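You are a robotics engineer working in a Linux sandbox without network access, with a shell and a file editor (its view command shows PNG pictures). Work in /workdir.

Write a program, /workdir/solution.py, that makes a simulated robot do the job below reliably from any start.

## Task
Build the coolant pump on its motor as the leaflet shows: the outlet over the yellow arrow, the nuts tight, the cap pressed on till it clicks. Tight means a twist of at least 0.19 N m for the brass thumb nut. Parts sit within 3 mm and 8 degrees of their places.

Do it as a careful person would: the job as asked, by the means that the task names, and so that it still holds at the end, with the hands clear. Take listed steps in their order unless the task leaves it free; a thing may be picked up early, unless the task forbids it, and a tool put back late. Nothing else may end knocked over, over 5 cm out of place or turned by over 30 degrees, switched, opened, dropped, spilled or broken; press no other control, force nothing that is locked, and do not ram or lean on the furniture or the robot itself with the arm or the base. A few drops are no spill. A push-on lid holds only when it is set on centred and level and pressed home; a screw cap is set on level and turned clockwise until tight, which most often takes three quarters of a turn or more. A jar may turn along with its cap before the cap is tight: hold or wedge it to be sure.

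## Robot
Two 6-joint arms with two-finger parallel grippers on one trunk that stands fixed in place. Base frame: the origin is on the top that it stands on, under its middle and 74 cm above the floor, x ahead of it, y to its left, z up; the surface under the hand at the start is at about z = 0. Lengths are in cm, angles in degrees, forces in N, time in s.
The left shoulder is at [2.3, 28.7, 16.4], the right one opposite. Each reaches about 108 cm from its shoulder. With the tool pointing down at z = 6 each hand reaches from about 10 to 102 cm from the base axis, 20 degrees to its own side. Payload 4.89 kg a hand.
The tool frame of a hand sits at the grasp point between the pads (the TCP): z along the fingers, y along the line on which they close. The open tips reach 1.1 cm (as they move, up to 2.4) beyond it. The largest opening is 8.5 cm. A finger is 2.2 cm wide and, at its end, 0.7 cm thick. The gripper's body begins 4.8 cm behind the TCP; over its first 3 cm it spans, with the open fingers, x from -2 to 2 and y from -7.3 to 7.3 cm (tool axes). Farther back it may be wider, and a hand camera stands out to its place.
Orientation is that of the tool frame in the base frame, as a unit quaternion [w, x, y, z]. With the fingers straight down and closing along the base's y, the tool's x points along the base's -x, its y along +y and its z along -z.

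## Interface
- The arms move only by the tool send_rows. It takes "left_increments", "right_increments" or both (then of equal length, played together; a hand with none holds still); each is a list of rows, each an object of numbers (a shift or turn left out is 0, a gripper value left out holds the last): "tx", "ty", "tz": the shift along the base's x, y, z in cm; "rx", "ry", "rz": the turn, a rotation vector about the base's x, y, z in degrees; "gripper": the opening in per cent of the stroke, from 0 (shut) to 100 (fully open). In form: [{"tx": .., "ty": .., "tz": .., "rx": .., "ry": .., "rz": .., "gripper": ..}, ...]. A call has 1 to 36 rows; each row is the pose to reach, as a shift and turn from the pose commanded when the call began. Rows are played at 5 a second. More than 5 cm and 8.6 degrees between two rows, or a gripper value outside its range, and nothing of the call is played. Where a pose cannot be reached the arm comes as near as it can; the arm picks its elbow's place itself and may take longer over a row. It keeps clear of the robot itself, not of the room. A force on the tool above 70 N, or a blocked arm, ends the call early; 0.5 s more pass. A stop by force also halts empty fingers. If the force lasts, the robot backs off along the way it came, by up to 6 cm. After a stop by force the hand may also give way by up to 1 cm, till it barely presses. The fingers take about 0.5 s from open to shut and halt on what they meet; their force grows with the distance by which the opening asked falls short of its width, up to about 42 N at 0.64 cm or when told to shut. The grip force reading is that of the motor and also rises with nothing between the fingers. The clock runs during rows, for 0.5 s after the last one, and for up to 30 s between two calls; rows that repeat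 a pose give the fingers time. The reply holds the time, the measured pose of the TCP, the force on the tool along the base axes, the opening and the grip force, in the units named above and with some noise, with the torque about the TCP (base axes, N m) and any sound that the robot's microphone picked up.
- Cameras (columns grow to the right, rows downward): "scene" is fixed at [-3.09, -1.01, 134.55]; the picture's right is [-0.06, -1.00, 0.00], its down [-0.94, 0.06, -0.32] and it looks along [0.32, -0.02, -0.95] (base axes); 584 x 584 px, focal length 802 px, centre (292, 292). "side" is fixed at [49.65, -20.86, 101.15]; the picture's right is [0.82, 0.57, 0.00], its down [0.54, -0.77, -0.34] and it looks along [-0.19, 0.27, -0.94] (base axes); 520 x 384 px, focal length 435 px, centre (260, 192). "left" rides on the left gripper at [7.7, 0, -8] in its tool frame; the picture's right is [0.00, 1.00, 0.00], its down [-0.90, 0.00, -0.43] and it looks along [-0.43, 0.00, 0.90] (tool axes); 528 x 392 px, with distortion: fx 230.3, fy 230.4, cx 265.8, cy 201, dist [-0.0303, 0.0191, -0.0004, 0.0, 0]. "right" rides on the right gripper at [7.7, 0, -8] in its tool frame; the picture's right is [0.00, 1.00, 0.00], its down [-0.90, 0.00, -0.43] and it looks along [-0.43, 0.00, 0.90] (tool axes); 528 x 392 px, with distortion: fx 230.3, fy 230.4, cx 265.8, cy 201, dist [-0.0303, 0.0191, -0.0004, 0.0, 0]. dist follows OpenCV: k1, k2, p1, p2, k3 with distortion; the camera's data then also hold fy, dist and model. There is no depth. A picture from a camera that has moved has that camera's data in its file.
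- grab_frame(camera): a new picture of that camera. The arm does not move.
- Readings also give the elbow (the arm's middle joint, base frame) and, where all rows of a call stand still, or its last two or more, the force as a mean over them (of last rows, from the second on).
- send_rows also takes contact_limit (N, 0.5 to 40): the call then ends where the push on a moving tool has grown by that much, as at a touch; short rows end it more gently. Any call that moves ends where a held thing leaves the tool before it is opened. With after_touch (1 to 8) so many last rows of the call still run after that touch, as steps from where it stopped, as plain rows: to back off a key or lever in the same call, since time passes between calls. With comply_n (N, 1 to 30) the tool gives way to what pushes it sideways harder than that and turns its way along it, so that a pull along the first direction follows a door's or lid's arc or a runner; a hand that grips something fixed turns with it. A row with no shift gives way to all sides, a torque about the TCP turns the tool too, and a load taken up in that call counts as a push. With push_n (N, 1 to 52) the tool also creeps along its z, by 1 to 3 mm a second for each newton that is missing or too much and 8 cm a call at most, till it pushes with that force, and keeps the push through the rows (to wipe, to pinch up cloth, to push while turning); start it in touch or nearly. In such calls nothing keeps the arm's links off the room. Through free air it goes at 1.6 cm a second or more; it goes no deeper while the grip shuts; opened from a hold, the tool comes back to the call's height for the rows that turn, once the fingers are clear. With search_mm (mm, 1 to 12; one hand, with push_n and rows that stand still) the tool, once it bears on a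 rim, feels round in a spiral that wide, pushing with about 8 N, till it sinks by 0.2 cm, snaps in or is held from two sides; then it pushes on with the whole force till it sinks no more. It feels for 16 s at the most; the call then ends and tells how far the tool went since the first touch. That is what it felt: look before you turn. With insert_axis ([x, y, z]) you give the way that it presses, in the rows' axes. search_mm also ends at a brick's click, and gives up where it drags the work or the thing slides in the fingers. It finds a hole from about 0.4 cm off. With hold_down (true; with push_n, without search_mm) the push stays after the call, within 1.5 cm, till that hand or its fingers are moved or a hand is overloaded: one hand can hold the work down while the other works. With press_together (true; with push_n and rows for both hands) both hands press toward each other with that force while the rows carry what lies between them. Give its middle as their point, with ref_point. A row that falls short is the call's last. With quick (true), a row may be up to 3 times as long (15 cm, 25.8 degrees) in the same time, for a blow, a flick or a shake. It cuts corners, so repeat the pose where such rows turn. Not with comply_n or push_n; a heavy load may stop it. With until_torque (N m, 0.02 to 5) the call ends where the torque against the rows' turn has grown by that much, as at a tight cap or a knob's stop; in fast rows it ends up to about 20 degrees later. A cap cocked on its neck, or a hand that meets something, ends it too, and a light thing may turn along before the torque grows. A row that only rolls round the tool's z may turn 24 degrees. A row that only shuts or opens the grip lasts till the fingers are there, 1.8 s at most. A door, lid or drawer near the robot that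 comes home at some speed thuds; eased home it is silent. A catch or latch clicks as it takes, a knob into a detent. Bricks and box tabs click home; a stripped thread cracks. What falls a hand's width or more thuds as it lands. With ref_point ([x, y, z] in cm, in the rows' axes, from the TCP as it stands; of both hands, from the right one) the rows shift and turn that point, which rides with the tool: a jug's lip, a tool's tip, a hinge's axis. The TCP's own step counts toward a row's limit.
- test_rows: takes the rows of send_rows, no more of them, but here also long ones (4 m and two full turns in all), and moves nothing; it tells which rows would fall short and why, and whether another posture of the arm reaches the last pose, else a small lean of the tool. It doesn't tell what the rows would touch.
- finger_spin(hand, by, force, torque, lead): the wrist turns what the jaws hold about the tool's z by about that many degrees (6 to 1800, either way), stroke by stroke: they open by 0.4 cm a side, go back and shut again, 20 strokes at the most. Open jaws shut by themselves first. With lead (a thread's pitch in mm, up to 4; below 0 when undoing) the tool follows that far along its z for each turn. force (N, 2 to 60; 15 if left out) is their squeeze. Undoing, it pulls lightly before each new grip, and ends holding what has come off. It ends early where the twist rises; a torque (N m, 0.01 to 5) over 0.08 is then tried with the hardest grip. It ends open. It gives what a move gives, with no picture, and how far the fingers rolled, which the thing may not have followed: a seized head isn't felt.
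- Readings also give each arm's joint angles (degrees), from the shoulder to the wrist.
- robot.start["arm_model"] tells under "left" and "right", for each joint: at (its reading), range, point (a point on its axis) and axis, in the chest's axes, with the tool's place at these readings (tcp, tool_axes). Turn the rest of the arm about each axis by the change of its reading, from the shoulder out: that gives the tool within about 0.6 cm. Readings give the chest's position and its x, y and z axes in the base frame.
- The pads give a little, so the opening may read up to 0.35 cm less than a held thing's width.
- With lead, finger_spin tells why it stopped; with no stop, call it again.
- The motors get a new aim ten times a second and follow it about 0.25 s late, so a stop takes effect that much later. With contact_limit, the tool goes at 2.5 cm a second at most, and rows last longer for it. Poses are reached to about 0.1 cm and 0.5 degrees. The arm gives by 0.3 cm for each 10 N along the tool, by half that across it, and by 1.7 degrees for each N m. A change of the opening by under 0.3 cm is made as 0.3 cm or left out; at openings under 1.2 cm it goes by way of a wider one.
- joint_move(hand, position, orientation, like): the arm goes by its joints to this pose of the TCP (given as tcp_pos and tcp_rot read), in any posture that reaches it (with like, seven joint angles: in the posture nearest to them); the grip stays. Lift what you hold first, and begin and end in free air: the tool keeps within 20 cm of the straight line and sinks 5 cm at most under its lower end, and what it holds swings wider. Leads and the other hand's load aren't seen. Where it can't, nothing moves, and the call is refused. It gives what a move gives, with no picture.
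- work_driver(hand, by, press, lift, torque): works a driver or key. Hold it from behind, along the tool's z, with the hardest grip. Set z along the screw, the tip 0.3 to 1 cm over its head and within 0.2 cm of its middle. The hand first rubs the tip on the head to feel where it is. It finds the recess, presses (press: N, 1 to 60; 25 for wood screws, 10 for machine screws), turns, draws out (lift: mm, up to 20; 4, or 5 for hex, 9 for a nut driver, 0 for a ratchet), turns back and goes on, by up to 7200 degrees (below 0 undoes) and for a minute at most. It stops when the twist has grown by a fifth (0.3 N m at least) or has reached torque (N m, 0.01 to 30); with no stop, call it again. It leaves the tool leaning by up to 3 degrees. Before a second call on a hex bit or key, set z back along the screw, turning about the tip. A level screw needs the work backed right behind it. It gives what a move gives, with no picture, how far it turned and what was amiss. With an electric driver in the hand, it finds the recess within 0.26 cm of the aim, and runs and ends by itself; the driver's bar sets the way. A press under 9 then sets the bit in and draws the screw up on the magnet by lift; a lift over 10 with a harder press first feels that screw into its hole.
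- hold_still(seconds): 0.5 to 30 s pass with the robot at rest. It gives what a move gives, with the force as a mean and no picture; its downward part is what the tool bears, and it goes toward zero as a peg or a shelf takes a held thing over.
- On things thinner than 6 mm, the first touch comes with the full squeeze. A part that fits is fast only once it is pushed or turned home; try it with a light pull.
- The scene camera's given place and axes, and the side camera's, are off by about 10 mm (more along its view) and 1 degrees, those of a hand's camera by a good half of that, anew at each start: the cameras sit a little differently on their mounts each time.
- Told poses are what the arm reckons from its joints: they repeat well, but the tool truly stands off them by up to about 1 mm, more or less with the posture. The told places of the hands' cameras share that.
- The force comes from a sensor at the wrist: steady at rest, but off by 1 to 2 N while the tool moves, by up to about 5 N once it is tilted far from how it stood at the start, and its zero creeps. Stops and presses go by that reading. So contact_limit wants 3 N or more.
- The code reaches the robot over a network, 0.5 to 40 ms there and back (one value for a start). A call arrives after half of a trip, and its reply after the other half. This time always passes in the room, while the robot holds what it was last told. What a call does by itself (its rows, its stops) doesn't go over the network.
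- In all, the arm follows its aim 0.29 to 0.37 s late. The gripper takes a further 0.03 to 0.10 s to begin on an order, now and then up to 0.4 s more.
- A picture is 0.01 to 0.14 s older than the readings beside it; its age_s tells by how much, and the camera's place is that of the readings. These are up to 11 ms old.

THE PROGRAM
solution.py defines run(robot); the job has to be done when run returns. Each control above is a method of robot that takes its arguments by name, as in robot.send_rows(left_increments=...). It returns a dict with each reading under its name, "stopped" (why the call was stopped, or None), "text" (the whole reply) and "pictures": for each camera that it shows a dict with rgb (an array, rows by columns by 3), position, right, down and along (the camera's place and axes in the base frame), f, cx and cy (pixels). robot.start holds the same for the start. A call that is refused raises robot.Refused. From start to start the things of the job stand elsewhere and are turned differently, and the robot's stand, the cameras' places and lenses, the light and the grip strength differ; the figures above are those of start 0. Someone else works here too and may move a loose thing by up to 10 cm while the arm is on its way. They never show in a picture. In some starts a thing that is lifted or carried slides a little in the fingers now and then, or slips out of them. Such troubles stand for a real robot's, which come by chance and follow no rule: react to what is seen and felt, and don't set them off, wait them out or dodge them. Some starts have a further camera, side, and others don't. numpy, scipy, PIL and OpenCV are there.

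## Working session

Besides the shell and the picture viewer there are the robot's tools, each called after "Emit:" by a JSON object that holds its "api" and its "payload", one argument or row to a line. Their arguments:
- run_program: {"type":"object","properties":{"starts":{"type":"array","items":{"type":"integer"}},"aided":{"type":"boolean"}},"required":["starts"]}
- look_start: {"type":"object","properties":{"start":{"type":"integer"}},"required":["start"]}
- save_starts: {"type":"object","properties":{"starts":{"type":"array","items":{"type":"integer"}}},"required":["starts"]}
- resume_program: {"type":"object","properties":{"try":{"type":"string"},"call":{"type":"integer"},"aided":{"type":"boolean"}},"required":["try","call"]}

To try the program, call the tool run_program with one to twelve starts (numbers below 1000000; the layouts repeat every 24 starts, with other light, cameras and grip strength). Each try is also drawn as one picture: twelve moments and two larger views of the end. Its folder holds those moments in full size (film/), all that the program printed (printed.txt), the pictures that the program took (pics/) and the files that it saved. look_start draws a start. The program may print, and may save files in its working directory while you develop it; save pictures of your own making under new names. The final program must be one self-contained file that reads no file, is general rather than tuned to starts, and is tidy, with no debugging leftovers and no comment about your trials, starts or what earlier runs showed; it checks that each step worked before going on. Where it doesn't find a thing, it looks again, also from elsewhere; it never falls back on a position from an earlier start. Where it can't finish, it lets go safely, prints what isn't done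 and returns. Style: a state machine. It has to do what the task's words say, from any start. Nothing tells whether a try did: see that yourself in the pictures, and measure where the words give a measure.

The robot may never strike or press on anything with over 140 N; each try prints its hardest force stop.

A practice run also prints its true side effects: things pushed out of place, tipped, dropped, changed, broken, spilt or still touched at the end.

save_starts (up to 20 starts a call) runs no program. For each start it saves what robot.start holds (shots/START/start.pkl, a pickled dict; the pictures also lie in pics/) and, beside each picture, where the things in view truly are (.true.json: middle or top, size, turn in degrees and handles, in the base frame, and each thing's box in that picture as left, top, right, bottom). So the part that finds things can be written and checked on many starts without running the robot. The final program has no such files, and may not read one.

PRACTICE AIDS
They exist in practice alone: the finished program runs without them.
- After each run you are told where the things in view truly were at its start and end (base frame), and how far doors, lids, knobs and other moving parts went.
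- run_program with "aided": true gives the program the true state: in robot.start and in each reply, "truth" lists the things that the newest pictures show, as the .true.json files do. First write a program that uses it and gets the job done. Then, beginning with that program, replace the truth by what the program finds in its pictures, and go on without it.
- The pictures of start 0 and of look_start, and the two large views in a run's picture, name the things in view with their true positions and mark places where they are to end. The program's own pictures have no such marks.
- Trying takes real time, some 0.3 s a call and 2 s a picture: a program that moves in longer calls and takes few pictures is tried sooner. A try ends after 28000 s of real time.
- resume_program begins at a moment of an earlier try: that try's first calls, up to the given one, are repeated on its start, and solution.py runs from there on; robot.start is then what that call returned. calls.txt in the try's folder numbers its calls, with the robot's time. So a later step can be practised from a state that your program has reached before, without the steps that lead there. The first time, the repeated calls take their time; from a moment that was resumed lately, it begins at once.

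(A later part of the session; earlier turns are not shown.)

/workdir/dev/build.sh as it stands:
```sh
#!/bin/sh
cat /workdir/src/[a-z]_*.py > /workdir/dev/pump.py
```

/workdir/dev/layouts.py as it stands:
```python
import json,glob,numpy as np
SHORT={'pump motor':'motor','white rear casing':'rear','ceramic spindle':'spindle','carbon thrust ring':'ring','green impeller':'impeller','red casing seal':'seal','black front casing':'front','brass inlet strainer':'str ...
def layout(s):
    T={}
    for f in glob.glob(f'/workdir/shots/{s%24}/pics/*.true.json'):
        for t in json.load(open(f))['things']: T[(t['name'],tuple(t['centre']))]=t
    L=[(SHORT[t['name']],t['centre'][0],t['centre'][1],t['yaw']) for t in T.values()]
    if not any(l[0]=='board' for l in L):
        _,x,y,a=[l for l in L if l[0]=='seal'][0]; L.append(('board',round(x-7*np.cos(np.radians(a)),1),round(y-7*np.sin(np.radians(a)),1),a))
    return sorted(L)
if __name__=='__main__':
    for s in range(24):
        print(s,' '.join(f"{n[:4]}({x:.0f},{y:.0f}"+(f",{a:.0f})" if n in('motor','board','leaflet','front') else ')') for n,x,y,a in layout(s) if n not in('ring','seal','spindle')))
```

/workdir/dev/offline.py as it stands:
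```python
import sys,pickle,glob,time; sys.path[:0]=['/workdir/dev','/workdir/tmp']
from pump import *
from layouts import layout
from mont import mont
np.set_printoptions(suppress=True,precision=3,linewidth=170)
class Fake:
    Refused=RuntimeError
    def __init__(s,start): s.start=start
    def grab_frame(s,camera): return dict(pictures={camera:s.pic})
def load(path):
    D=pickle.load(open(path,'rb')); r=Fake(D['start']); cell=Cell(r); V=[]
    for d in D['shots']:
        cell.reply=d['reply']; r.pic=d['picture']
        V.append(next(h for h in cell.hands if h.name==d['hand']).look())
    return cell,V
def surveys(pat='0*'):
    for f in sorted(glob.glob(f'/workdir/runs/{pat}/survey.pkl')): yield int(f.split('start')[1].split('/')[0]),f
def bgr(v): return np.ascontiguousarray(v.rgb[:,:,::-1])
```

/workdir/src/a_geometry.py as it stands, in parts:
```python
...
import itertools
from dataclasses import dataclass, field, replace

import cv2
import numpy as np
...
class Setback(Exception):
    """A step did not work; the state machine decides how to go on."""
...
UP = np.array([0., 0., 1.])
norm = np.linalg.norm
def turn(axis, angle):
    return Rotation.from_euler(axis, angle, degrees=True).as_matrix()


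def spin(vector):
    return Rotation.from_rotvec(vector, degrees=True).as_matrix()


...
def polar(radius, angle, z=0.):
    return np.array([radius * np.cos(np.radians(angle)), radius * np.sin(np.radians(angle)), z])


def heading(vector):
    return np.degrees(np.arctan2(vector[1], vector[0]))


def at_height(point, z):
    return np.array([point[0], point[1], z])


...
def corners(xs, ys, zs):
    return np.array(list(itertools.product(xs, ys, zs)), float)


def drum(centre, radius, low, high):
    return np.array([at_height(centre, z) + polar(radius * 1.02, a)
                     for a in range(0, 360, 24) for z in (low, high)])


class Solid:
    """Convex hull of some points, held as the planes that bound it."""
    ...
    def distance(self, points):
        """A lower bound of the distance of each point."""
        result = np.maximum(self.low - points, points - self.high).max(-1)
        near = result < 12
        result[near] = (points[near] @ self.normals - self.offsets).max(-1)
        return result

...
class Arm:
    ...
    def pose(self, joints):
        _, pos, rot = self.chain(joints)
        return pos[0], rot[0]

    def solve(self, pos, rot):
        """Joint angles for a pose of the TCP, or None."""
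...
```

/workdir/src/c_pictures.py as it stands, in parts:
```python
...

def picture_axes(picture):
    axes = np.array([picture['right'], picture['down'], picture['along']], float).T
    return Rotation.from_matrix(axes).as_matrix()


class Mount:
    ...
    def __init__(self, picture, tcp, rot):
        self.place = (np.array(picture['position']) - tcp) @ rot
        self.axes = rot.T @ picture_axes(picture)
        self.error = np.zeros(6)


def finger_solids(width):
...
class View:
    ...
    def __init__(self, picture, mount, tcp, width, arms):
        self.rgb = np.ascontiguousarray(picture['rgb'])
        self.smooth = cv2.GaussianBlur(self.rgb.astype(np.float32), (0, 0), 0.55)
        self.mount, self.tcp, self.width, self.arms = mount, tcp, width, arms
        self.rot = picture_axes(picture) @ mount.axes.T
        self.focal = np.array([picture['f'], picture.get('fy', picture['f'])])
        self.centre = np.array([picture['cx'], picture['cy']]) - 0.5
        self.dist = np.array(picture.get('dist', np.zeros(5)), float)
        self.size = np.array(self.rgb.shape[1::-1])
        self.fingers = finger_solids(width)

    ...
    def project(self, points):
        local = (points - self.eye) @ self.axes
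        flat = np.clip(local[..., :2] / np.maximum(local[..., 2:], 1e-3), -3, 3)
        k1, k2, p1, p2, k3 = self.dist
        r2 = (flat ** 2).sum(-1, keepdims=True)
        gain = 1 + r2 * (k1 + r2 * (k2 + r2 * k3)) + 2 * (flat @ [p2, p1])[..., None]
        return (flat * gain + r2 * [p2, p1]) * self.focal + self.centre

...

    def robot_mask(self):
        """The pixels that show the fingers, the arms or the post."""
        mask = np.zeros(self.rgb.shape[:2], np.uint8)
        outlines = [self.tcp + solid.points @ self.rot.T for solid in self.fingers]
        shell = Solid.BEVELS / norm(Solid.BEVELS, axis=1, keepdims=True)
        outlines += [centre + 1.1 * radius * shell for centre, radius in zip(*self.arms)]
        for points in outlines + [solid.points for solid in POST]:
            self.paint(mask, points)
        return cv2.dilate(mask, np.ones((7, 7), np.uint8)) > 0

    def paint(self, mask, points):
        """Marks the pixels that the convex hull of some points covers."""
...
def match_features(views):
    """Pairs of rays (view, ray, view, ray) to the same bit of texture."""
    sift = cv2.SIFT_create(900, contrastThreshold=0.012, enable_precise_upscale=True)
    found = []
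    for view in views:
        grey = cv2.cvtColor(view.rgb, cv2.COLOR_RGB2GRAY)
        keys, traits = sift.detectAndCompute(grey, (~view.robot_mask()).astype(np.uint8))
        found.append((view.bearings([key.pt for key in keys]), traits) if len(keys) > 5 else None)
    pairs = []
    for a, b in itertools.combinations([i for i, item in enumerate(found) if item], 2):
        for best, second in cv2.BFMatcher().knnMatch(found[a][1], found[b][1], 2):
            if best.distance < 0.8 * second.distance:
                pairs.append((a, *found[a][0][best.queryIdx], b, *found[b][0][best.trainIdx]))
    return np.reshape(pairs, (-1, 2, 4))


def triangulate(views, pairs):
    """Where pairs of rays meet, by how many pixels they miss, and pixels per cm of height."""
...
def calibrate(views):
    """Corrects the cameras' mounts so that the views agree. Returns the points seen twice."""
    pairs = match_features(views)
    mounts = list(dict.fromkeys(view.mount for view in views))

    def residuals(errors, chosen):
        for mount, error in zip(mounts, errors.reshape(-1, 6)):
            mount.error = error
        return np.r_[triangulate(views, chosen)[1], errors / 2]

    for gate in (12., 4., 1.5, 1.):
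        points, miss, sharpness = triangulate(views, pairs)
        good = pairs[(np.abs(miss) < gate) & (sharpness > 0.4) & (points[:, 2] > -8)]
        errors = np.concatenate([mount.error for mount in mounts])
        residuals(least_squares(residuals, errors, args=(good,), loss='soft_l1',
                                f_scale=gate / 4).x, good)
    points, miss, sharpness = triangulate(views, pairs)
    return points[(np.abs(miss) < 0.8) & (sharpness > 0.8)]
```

```bash
cd /workdir; python3 - <<'E'
p='src/c_pictures.py'; s=open(p).read()
s=s.replace("return np.r_[triangulate(views, chosen)[1], errors / 2]","return np.r_[triangulate(views, chosen)[1], errors * np.tile([1, 1, 8, 1, 1, 1], len(mounts))]")
s=s.replace('''        self.error = np.zeros(6)
''','''        self.error = np.zeros(6)
        self.tint = np.zeros(3)
''')
s=s.replace('''        self.smooth = cv2.GaussianBlur(self.rgb.astype(np.float32), (0, 0), 0.55)
''','''        self.smooth = cv2.GaussianBlur(self.rgb.astype(np.float32), (0, 0), 0.55)
        self.logs = np.log(self.smooth + 4)
''')
s=s.replace('''    def robot_mask(self):
        """The pixels that show the fingers, the arms or the post."""
        mask = np.zeros(self.rgb.shape[:2], np.uint8)
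''','''    def inside(self, pixels):
        return np.all((pixels > 3) & (pixels < self.size - 4), -1)

    def table_logs(self):
        """Colour of the table: of the brighter half of what the robot leaves free."""
        logs = self.logs[~self.robot_mask][::7]
        low, high = np.percentile(logs[:, 1], [55, 92])
        return np.median(logs[(logs[:, 1] >= low) & (logs[:, 1] <= high)], 0)

    @cached_property
    def tones(self):
        """Per pixel: redness, yellowness and brightness, as logarithms against the table's."""
        logs = self.logs - np.float32(self.mount.tint + self.table_logs()[1])
        return logs @ np.float32([[1, 0, 0], [-1, 1, 1], [0, -1, 0]])

    def share(self, colour):
        """Per pixel, from 0 to 1: how well it fits one of the COLOURS."""
        low, high = np.float32(COLOURS[colour]).T
        depth = np.minimum(self.tones - low, high - self.tones) / np.float32([0.07, 0.09, 0.2])
        return np.clip(depth + 0.5, 0, 1).prod(-1)

    @cached_property
    def robot_mask(self):
        """The pixels that show the fingers, the arms or the post."""
        mask = np.zeros(self.rgb.shape[:2], np.uint8)
''')
s=s.replace("cv2.dilate(mask, np.ones((7, 7), np.uint8))","cv2.dilate(mask, np.ones((5, 5), np.uint8))")
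s=s.replace("view.robot_mask()","view.robot_mask")
s=s.replace('''def picture_axes''','''COLOURS = {'light': ((-0.07, 0.07), (-0.09, 0.09), (-0.5, 1)),
           'dark': ((-0.12, 0.12), (-0.15, 0.15), (-9, -0.4)),
           'yellow': ((-0.08, 0.25), (0.33, 9), (-0.9, 1)),
           'brass': ((-0.02, 0.19), (0.08, 0.75), (-1.3, 1)),
           'orange': ((0.17, 9), (0.13, 9), (-1.5, 1)),
           'red': ((0.13, 9), (-0.3, 0.2), (-2.5, 0.2)),
           'green': ((-9, -0.17), (0.03, 9), (-2.5, 0.2)),
           'blue': ((-0.35, -0.04), (-0.45, -0.07), (-1.5, -0.1))}


def picture_axes''')
s=s.replace('''    points, miss, sharpness = triangulate(views, pairs)
    return points[(np.abs''','''    for mount in mounts:
        table = np.array([view.table_logs() for view in views if view.mount is mount])
        mount.tint = np.median(table - table[:, 1:2], 0)
    points, miss, sharpness = triangulate(views, pairs)
    return points[(np.abs''')
s+='''

def find_leaflet(points):
    """Solids for the leaflet, which leans back by 30 degrees, and for the wall behind it."""
    points = points[(points[:, 2] > 2) & (points[:, 2] < 27) & (norm(points, axis=1) < 120)]

    def on_sheet(yaw):
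        feet = points @ polar(1, yaw, -np.tan(np.radians(30)))
        close = np.abs(feet[:, None] - feet) < 0.6
        best = close[close.sum(1).argmax()]
        return best.sum(), yaw, np.median(feet[best]), best

    count, yaw, foot, chosen = max(map(on_sheet, range(-90, 91)), key=lambda item: item[0])
    if count < 30:
        raise Setback('the leaflet was not found')
    left, right = np.percentile(points[chosen] @ polar(1, yaw + 90), [1, 99])
    ends = min(right - 40.5, left - 2.5), max(left + 40.5, right + 2.5)
    frame, back = turn('z', yaw).T, foot + 19.5
    sheet = np.vstack([corners((foot - 0.7, back), ends, (0,)),
                       corners((foot + 14.6, foot + 16.2), ends, (27,))])
    wall = corners((back + 1, back + 40), (-120, 120), (0, 150))
    return Solid(sheet @ frame), Solid(wall @ frame)
'''
open(p,'w').write(s)
p='src/a_geometry.py'; s=open(p).read()
s=s.replace("from dataclasses import dataclass, field, replace\n","from dataclasses import dataclass, field, replace\nfrom functools import cached_property\n")
open(p,'w').write(s)
E
cat > src/d_shapes.py <<'E'


# ---------------------------------------------------------------- shapes of the things

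def tube(inner, outer, low, high, colour=None, at=(0., 0.)):
    return at_height(at, 0), inner, outer, low, high, colour


def slab(outline, low, high, colour=None, yaw=0.):
    """A convex prism; its outline runs counter-clockwise."""
    return np.array([(x, y, 0.) for x, y in outline]) @ turn('z', yaw).T, low, high, colour


def bar(start, end, half):
    return (start, -half), (end, -half), (end, half), (start, half)


class Shape:
    """Upright tubes and slabs, with the origin at the foot. The first tube is the main one."""

    def __init__(self, tubes, slabs=(), lone=False):
        self.tubes, self.slabs = list(tubes), list(slabs)
        self.blocks = [Solid(np.vstack([0.98 * outline + 0.02 * outline.mean(0) + z * UP
                                        for z in (low, high - 0.02)]))
                       for outline, low, high, _ in slabs]
        self.hulls = [drum(at, outer, low, high) for at, _, outer, low, high, _ in tubes]
        self.hulls += [block.points for block in self.blocks]
        self.height = max(hull[:, 2].max() for hull in self.hulls)
        self.radius = max(norm(hull[:, :2], axis=1).max() for hull in self.hulls)
        self.round = not slabs and not any(at.any() for at, *_ in tubes)
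        rims, feet, swatches = [], [], []
        for at, inner, outer, low, high, colour in tubes:
            rims += self.circle(at, outer, high) + self.circle(at, inner, high)
            feet += self.circle(at, outer, low) + self.circle(at, inner, low)
            for share in (0.3, 0.7) if outer - inner > 1 else (0.5,):
                ring = self.circle(at, inner + share * (outer - inner), high)[::3]
                swatches += [(point, colour, 1) for point, _ in ring if colour]
        for outline, _, high, colour in slabs:
            for a, b in zip(outline, np.roll(outline, -1, 0)):
                count = int(np.clip(3 * norm(b - a), 3, 20))
                points = a + (b - a) * (np.arange(count)[:, None] + 0.5) / count + high * UP
                rims += [(point, (b - a) / norm(b - a)) for point in points]
                middle = outline.mean(0) + high * UP
                swatches += [(0.6 * point + 0.4 * middle, colour, 1) for point in points if colour]
        self.edges = np.array(rims + feet)
        self.rims = np.array(rims)[~self.hides(np.array(rims)[:, 0], 1e4 * UP)]
        seen = ~self.hides(np.array([point for point, _, _ in swatches]), 1e4 * UP)
        self.swatches = list(itertools.compress(swatches, seen))
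        if lone:
            at, _, outer, _, high, colour = tubes[0]
            self.swatches += [(point, colour, -1)
                              for point, _ in self.circle(at, outer + 1.1, high)[::3]]

    @staticmethod
    def circle(at, radius, z):
        count = int(np.clip(26 * radius, 12, 60)) if radius else 0
        return [(at + polar(radius, a, z), polar(1, a + 90))
                for a in np.linspace(0, 360, count, endpoint=False)]

    def hides(self, points, eye):
        """Which points it hides from an eye; all in its own frame."""
        rays = eye - points
        hidden = np.zeros(len(points), bool)
        climb = np.where(np.abs(rays[:, 2]) < 1e-6, 1e-6, rays[:, 2])
        for at, inner, outer, low, high, _ in self.tubes:
            ends = np.sort([(z - points[:, 2]) / climb for z in (low + 0.02, high - 0.02)], 0)
            first, last = np.maximum(ends[0], 0), np.minimum(ends[1], 1)
            flat, drift = (points - at)[:, :2], rays[:, :2]
            nearest = np.clip(-(flat * drift).sum(1) / ((drift ** 2).sum(1) + 1e-9), first, last)
            least, *outmost = (norm(flat + t[:, None] * drift, axis=1)
                               for t in (nearest, first, last))
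            hidden |= (first < last) & (least < outer - 0.02) & (
                np.maximum(*outmost) > (inner + 0.02 if inner else -1))
        for block in self.blocks:
            hidden |= block.hides(points, eye)
        return hidden

    def outline(self, eye):
        """Points and tangents of the edges and flanks that an eye sees."""
        edges = [self.edges]
        for at, _, outer, low, high, _ in self.tubes:
            away = (eye - at)[:2]
            half = np.degrees(np.arccos(min(1., outer / max(norm(away), 1e-6))))
            heights = np.linspace(low, high, int(min(5 * (high - low), 14)) + 2)[1:-1]
            edges += [[(at + polar(outer, heading(away) + sign * half, z), UP)]
                      for sign in (-1, 1) for z in heights]
        edges = np.vstack(edges)
        return edges[~self.hides(edges[:, 0], eye)].transpose(1, 0, 2)


LUGS = (60, 180, 300)
STUDS = [polar(4.5, angle) for angle in LUGS]
MOTOR = Shape(
    [tube(1.83, 3.1, 11.6, 12.5, 'light'), tube(0, 4.2, 0, 8.8), tube(1.83, 2.9, 8.8, 11.6)]
    + [tube(0, 0.29, 12.5, 17.8, at=stud) for stud in STUDS],
    [slab(bar(2.9, 5.27, 0.77), 11.6, 12.5, 'light', angle) for angle in LUGS]
    + [slab(((4.4, -1.09), (6.04, 0), (4.4, 1.09)), 11.3, 11.48, 'yellow'),
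       slab(bar(3, 4.45, 0.52), 11.3, 11.48, 'yellow')])
REAR = Shape([tube(1.46, 2.9, 3, 3.52, 'light'), tube(2.21, 2.4, 3.52, 4.1),
              tube(1.46, 1.71, 0, 3), tube(0.5, 0.78, 0.3, 0.92), tube(0, 1.71, 0, 0.3)])
SPINDLE = Shape([tube(0, 0.4, 0, 5.6, 'light')])
RING = Shape([tube(0.46, 0.92, 0, 0.5, 'dark')], lone=True)
IMPELLER = Shape([tube(0.44, 2.1, 2.05, 2.19, 'green'), tube(0.44, 0.8, 2.19, 3),
                  tube(0.44, 1.32, 0, 2.05)], lone=True)
SEAL = Shape([tube(2.44, 2.83, 0.14, 0.26, 'red')], lone=True)
FRONT = Shape([tube(0.7, 2.86, 0, 2.6, 'dark'), tube(0.76, 1.07, 2.6, 4.6, 'dark')]
              + [tube(0.34, 0.766, 0, 2.6, 'dark', stud) for stud in STUDS],
              [slab(bar(3.5, 4.8, 0.81), 0.6, 1.5, 'yellow'), slab(bar(4.8, 6.9, 0.7), 0.6, 1.5)])
NUT = Shape([tube(0.3, 1.2, 0.5, 1.5, 'brass'), tube(0.3, 0.7, 0, 0.5)], lone=True)
STRAINER = Shape([tube(0.6, 1.03, 1.28, 2.1, 'brass'), tube(0, 0.62, 0, 2.1)], lone=True)
CAP = Shape([tube(0, 1.37, 0.3, 1.75, 'orange'), tube(1.08, 1.45, 0, 0.3)], lone=True)
BOARD = Shape([tube(0.4, 0.9, 0.45, 2.1, at=(-4, 0)), tube(0.75, 1.1, 0.45, 1.2, at=(-8.3, 0))],
              [slab(bar(-11, 11, 4), 0, 0.45, 'blue')])


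@dataclass(eq=False)
class Thing:
    """A shape at a pose."""
    shape: Shape
    pos: np.ndarray
    rot: np.ndarray = field(default_factory=lambda: np.eye(3))

    @property
    def yaw(self):
        return heading(self.rot[:, 0])

    @property
    def tilt(self):
        return np.degrees(np.arccos(np.clip(self.rot[2, 2], -1, 1)))

    def point(self, local):
        return self.pos + local @ self.rot.T

    def local(self, point):
        return (point - self.pos) @ self.rot

    def hides(self, points, eye):
        return self.shape.hides(self.local(points), self.local(eye))

    def hull(self):
        return self.point(np.vstack(self.shape.hulls))
E
cat > src/e_finding.py <<'E'


# ---------------------------------------------------------------- finding and measuring

class Plan:
    """Views laid over each other as seen from above, to search them for upright shapes."""

    def __init__(self, views, low, high, step, screens=()):
        self.views, self.step, self.layers, self.maps = views, step, {}, {}
        self.grid = np.stack(np.meshgrid(*(np.arange(a, b, step) for a, b in zip(low, high)),
                                         [0.], indexing='ij'), -1)[:, :, 0]
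        self.free = []
        for view in views:
            mask = view.robot_mask.astype(np.uint8)
            for points in screens:
                view.paint(mask, points)
            self.free.append(np.float32(mask == 0))

    def fuse(self, z, make):
        """Mean over the views of what make(view, warp) gives at a height."""
        if z not in self.layers:
            self.layers[z] = [np.float32(view.project(self.grid + z * UP)) for view in self.views]
        total, count = 0, 0
        for view, free, pixels in zip(self.views, self.free, self.layers[z]):
            def warp(image):
                return cv2.remap(image, pixels, None, cv2.INTER_LINEAR, None, cv2.BORDER_REPLICATE)
            weight = warp(free) * view.inside(pixels)
            total, count = total + weight * make(view, warp), count + weight
        return total / np.maximum(count, min(1.6, len(self.views)))

    def layer(self, z, colour=None):
        """A colour's share, or the edges' direction as a doubled complex angle."""
        def direction(view, warp):
            dx, dy = np.gradient(cv2.GaussianBlur(warp(view.logs), (0, 0), 0.6), axis=(0, 1))
            parts = np.dstack([(dx * dx - dy * dy).mean(-1), (2 * dx * dy).mean(-1),
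                               (dx * dx + dy * dy).mean(-1)])
            parts = cv2.GaussianBlur(parts, (0, 0), 0.7)
            return (parts[..., 0] + 1j * parts[..., 1]) / (parts[..., 2] + 0.022 ** 2)

        key = round(z, 1), colour
        if key not in self.maps:
            layer = self.fuse(key[0], (lambda v, warp: warp(v.share(colour))) if colour else direction)
            self.maps[key] = np.pad(layer, int(14 / self.step))
        return self.maps[key]

    def scores(self, shape, z, yaw, window):
        """For each cell of a window: how well edges and colours fit the shape standing there."""
        rot, pad = turn('z', yaw), int(14 / self.step)

        def under(point, colour=None):
            i, j = np.rint((rot @ point)[:2] / self.step).astype(int) + pad
            return self.layer(z + point[2], colour)[i:, j:][window]

        edges = sum((under(point) * -complex(*(rot @ way)[:2]).conjugate() ** 2).real
                    for point, way in shape.rims) / len(shape.rims)
        groups = {}
        for point, colour, sign in shape.swatches:
            groups.setdefault((colour, sign), []).append(under(point, colour))
        fits = [np.mean(group, 0) for (_, sign), group in groups.items() if sign > 0]
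        halo = sum(np.mean(group, 0) for (_, sign), group in groups.items() if sign < 0)
        return np.sqrt(np.maximum(edges, 0) * np.maximum(np.mean(fits, 0) - halo, 0))

    def search(self, shape, z=0., count=1, taken=()):
        """The best places of a shape, apart from each other and from things already taken."""
        whole = tuple(slice(0, n) for n in self.grid.shape[:2])
        yaws = [0] if shape.round else range(0, 360, 10)
        score = np.max([self.scores(shape, z, yaw, whole) for yaw in yaws], 0)
        for thing in taken:
            score[Solid(thing.hull()).distance(self.grid + (thing.pos[2] + 0.2) * UP) < 0.5] = 0
        found = []
        for _ in range(count):
            i, j = np.unravel_index(score.argmax(), score.shape)
            window = slice(max(i - 3, 0), i + 4), slice(max(j - 3, 0), j + 4)
            cells = self.grid[window]
            window = tuple(slice(s.start, s.start + n) for s, n in zip(window, cells.shape))
            yaws = [0] if shape.round else range(0, 360, 3)
            near = np.array([self.scores(shape, z, yaw, window) for yaw in yaws])
            k, a, b = np.unravel_index(near.argmax(), near.shape)
            if score[i, j] > 0:
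                found.append((near.max(), Thing(shape, cells[a, b] + z * UP, turn('z', yaws[k]))))
            score[norm(self.grid - self.grid[i, j], axis=-1) < 1.7 * shape.radius] = 0
        return found


def trace(thing, view, window, screens):
    """Looks across a thing's outline for edges.

    Gives the points, how each one's move shows across its edge, how many pixels away the edge
    lies, and the edge's strength from 0 to 1.
    """
    eye = view.eye
    points, ways = thing.shape.outline(thing.local(eye))
    points, ways = thing.point(points), ways @ thing.rot.T
    seen = view.inside(view.project(points))
    for screen in screens:
        seen &= ~screen.hides(points, eye)
    for finger in view.fingers:
        seen &= ~finger.hides((points - view.tcp) @ view.rot, (eye - view.tcp) @ view.rot)
    points, ways = points[seen], ways[seen]
    pixels = view.project(points)
    slopes = (view.project(points[:, None] + 0.01 * np.eye(3)) - pixels[:, None]) / 0.01
    along = np.einsum('ni,nij->nj', ways, slopes)
    along /= norm(along, axis=1, keepdims=True) + 1e-9
    across = along[:, ::-1] * [-1, 1]
    steps = np.arange(-window - 0.75, window + 0.76, 0.25)
    probes = (pixels[:, None, None] + across[:, None, None] * steps[:, None, None]
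              + along[:, None, None] * np.array([[-1], [0], [1]]))
    profile = np.stack([ndimage.map_coordinates(view.smooth[..., c], probes.T[::-1], order=1,
                                                mode='nearest').T.mean(-1) for c in range(3)], -1)
    rise = norm(profile[:, 4:] - profile[:, :-4], axis=-1)
    before, peak, after, steps = rise[:, :-2], rise[:, 1:-1], rise[:, 2:], steps[3:-3]
    merit = ((peak >= before) & (peak > after)) * peak * np.exp(-(steps / window) ** 2)
    best = np.arange(len(points)), merit.argmax(1)
    offset = steps[best[1]] + 0.125 * np.clip(
        (before - after)[best] / np.minimum((before - 2 * peak + after)[best], -1e-6), -1, 1)
    strength = np.clip((peak[best] - 4) / 12, 0, 1) * (merit[best] > 0)
    return points, np.einsum('nij,nj->ni', slopes, across), offset, strength


SLIDING = np.array([1, 1, 0, 0, 0, 10.])


def fit(things, views, freedom=SLIDING, windows=(3, 2, 1.5, 1.25), screens=(), mount_freedom=None):
    """Moves things until their outlines lie on the edges in the views.

    freedom tells how far each may be off along and about its own axes; with mount_freedom the
    cameras are corrected too. Returns, per thing, the share of its outline that was confirmed.
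    """
    mounts = list(dict.fromkeys(view.mount for view in views)) if mount_freedom is not None else []
    spread = np.concatenate([freedom * [1, 1, 1, 1, 1, not thing.shape.round] for thing in things]
                            + [mount_freedom] * len(mounts))
    moved = np.zeros(len(spread))
    for window in windows:
        blocks, offsets, strengths, owners = [], [], [], []
        for (k, thing), view in itertools.product(enumerate(things), views):
            points, slopes, offset, strength = trace(
                thing, view, window, [other for other in screens if other is not thing])
            block = np.zeros((len(points), len(things) + len(mounts), 6))
            block[:, k] = np.c_[slopes @ thing.rot,
                                np.radians(np.cross(points - thing.pos, slopes)) @ thing.rot]
            if mounts:
                block[:, len(things) + mounts.index(view.mount)] = -np.c_[
                    slopes @ view.rot, np.radians(np.cross(points - view.eye, slopes)) @ view.axes]
            blocks.append(block.reshape(len(points), len(spread)) * spread)
            offsets.append(offset)
            strengths.append(strength)
            owners.append(np.full(len(points), k))
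        rows, offsets, strengths, owners = map(np.concatenate, (blocks, offsets, strengths, owners))
        step, miss = np.zeros(len(spread)), offsets
        for scale in (window, window / 2, 0.5, 0.4):
            weighted = rows.T * strengths / (1 + (miss / scale) ** 2)
            step = np.linalg.solve(weighted @ rows + np.eye(len(spread)), weighted @ offsets - moved)
            miss = offsets - rows @ step
        moved += step
        changes = (step * spread).reshape(-1, 6)
        for thing, change in zip(things, changes):
            thing.pos, thing.rot = thing.point(change[:3]), thing.rot @ spin(change[3:])
        for mount, change in zip(mounts, changes[len(things):]):
            mount.error = mount.error + change
    confirmed = strengths * (np.abs(miss) < 0.6)
    return [confirmed[owners == k].sum() / max((owners == k).sum(), 25) for k in range(len(things))]
E
dev/build.sh; cat > tmp/a.py <<'E'
exec(open('/workdir/dev/offline.py').read())
def truth(s,n):
    o=[]
    for m,x,y,a in layout(s):
        if m==n:
            p=np.array([x,y,0.])
            if n=='motor': p=p-turn('z',a)@[-.65,.55,0]; a+=30
            if n=='front': p=p-turn('z',a)@[1.1,.55,0]; a+=30
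            o.append((p,a))
    return o
for s,f in surveys(sys.argv[1]):
    t=time.time(); cell,V=load(f); P=calibrate(V); sheet,wall=find_leaflet(P); t1=time.time()-t
    _,x,y,a=[l for l in layout(s) if l[0]=='leaflet'][0]; Q=(sheet.points-[x,y,0])@turn('z',a)
    print(s,'leaflet',Q.min(0).round(1),Q.max(0).round(1))
    plan=Plan(V,(-14,-62),(74,62),0.25,[sheet.points]); taken=[]
    for n,sh,c in(('motor',MOTOR,2),('board',BOARD,2),('front',FRONT,2),('impeller',IMPELLER,2),('cap',CAP,2),('rear',REAR,2),('nut',NUT,5),('strainer',STRAINER,5)):
        t=time.time(); F=plan.search(sh,0,c,taken); T=truth(s,n); o=[]
        for sc,th in F:
            p,a=min(T,key=lambda t:norm(t[0]-th.pos)); o.append(f'{sc:.2f}@{norm(p-th.pos):.1f}'+('' if sh.round else f'/{(th.yaw-a+180)%360-180:.0f}'))
        print('   ',n,*o,f'({time.time()-t:.1f}s)',end='')
        if n not in('nut','strainer'): taken.append(F[0][1])
        if n=='motor': plan=Plan(V,(-14,-62),(74,62),0.25,[sheet.points,F[0][1].hull()])
    print()
E
python3 tmp/a.py '023_start1*'
```

```text
14 leaflet [-26.9 -10.2   0. ] [20.3 10.  27. ]
    motor 0.58@0.4/1 0.21@36.1/34 (4.8s)    board 0.72@0.2/-0 0.15@55.8/-171 (2.7s)    front 0.66@1.2/2 0.16@23.3/110 (3.3s)    impeller 0.79@0.1 (0.9s)    cap 0.74@1.0 0.10@30.2 (0.7s)    rear 0.76@0.4 0.49@19.2 (1.0s)    nut 0.70@0.1 0.69@26.4 0.65@0.0 0.58@0.5 0.22@65.8 (0.4s)    strainer 0.73@0.6 0.65@26.4 0.61@58.7 0.60@37.8 0.25@50.9 (0.2s)
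16 leaflet [-22.2 -10.5   0. ] [21.2  9.7 27. ]
    motor 0.69@0.1/0 0.21@15.2/-120 (5.2s)    board 0.70@0.2/2 0.12@50.4/65 (2.8s)    front 0.67@0.8/0 0.18@27.8/-33 (3.5s)    impeller 0.79@0.0 0.02@24.1 (0.9s)    cap 0.83@0.2 0.11@14.0 (0.7s)    rear 0.78@0.1 0.51@30.1 (1.0s)    nut 0.70@0.1 0.64@19.2 0.64@0.3 0.58@0.1 0.30@75.1 (0.4s)    strainer 0.80@0.1 0.74@18.9 0.71@47.5 0.67@44.9 0.28@50.9 (0.2s)
17 leaflet [-21.8 -10.1   0. ] [21.3 10.1 27. ]
    motor 0.60@0.3/-1 0.20@11.8/-121 (4.9s)    board 0.69@0.2/0 0.10@45.1/-63 (2.7s)    front 0.56@0.2/-1 0.15@47.0/152 (3.3s)    impeller 0.72@0.2 (0.9s)    cap 0.78@0.6 0.04@16.4 (0.7s)    rear 0.74@0.5 0.43@33.3 (1.0s)    nut 0.60@1.2 0.56@0.1 0.51@7.2 0.42@1.0 0.24@68.8 (0.4s)    strainer 0.55@40.0 0.51@0.1 0.49@7.0 0.44@33.4 0.25@63.6 (0.2s)
18 leaflet [-22.3 -10.6   0. ] [20.8  9.6 27. ]
    motor 0.68@0.0/-0 0.23@22.9/24 (5.1s)    board 0.69@0.4/-1 0.12@47.8/152 (2.9s)    front 0.72@0.7/-1 0.17@35.4/-106 (3.7s)    impeller 0.66@0.4 (0.9s)    cap 0.80@0.2 0.07@12.8 (0.7s)    rear 0.80@0.2 0.51@49.9 (1.1s)    nut 0.70@0.2 0.59@21.6 0.58@0.1 0.52@0.1 0.28@72.9 (0.4s)    strainer 0.77@0.3 0.77@21.1 0.68@40.1 0.63@47.3 0.30@57.3 (0.2s)
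```

```bash
cd /workdir; ls; ls src dev tmp runs | head -150; wc -l src/*.py; cat dev/build.sh
```

```text
dev
pics
runs
shots
solution.py
src
start0
tmp
dev:
__pycache__
build.sh
geo.py
kin.py
layouts.py
offline.py
pump.py
shape.py
xlib.py
ylib.py
zlib_.py

runs:
003_start0
004_start0
005_start0
006_start0
007_start24
008_start0
009_start0
010_start0
011_start0
012_start0
013_start0
014_start0
015_start0
016_start0
017_start0
018_start0
019_start0
020_start0
021_start0
022_start0
022_start1
022_start2
022_start9
023_start0
023_start14
023_start16
023_start17
023_start18
023_start20
023_start21
023_start23
023_start3
023_start4
023_start8
023_start9

src:
a_geometry.py
b_motion.py
c_pictures.py
d_shapes.py
e_finding.py

tmp:
__pycache__
a.py
b.py
ba.py
ba2.py
c.py
calT_005.pkl
cal_005.pkl
fit_board.png
fit_cap.png
fit_front.png
fit_impeller.png
fit_nut.png
fit_rear.png
fit_strainer.png
leaf.png
m0.png
m1.png
m2.png
m3.png
mont.py
motor.py
o.png
o1.png
o2.png
ov.py
parts.py
sh.py
sv.py
  201 src/a_geometry.py
  258 src/b_motion.py
  203 src/c_pictures.py
  141 src/d_shapes.py
  161 src/e_finding.py
  964 total
#!/bin/sh
cat /workdir/src/[a-z]_*.py > /workdir/dev/pump.py
```

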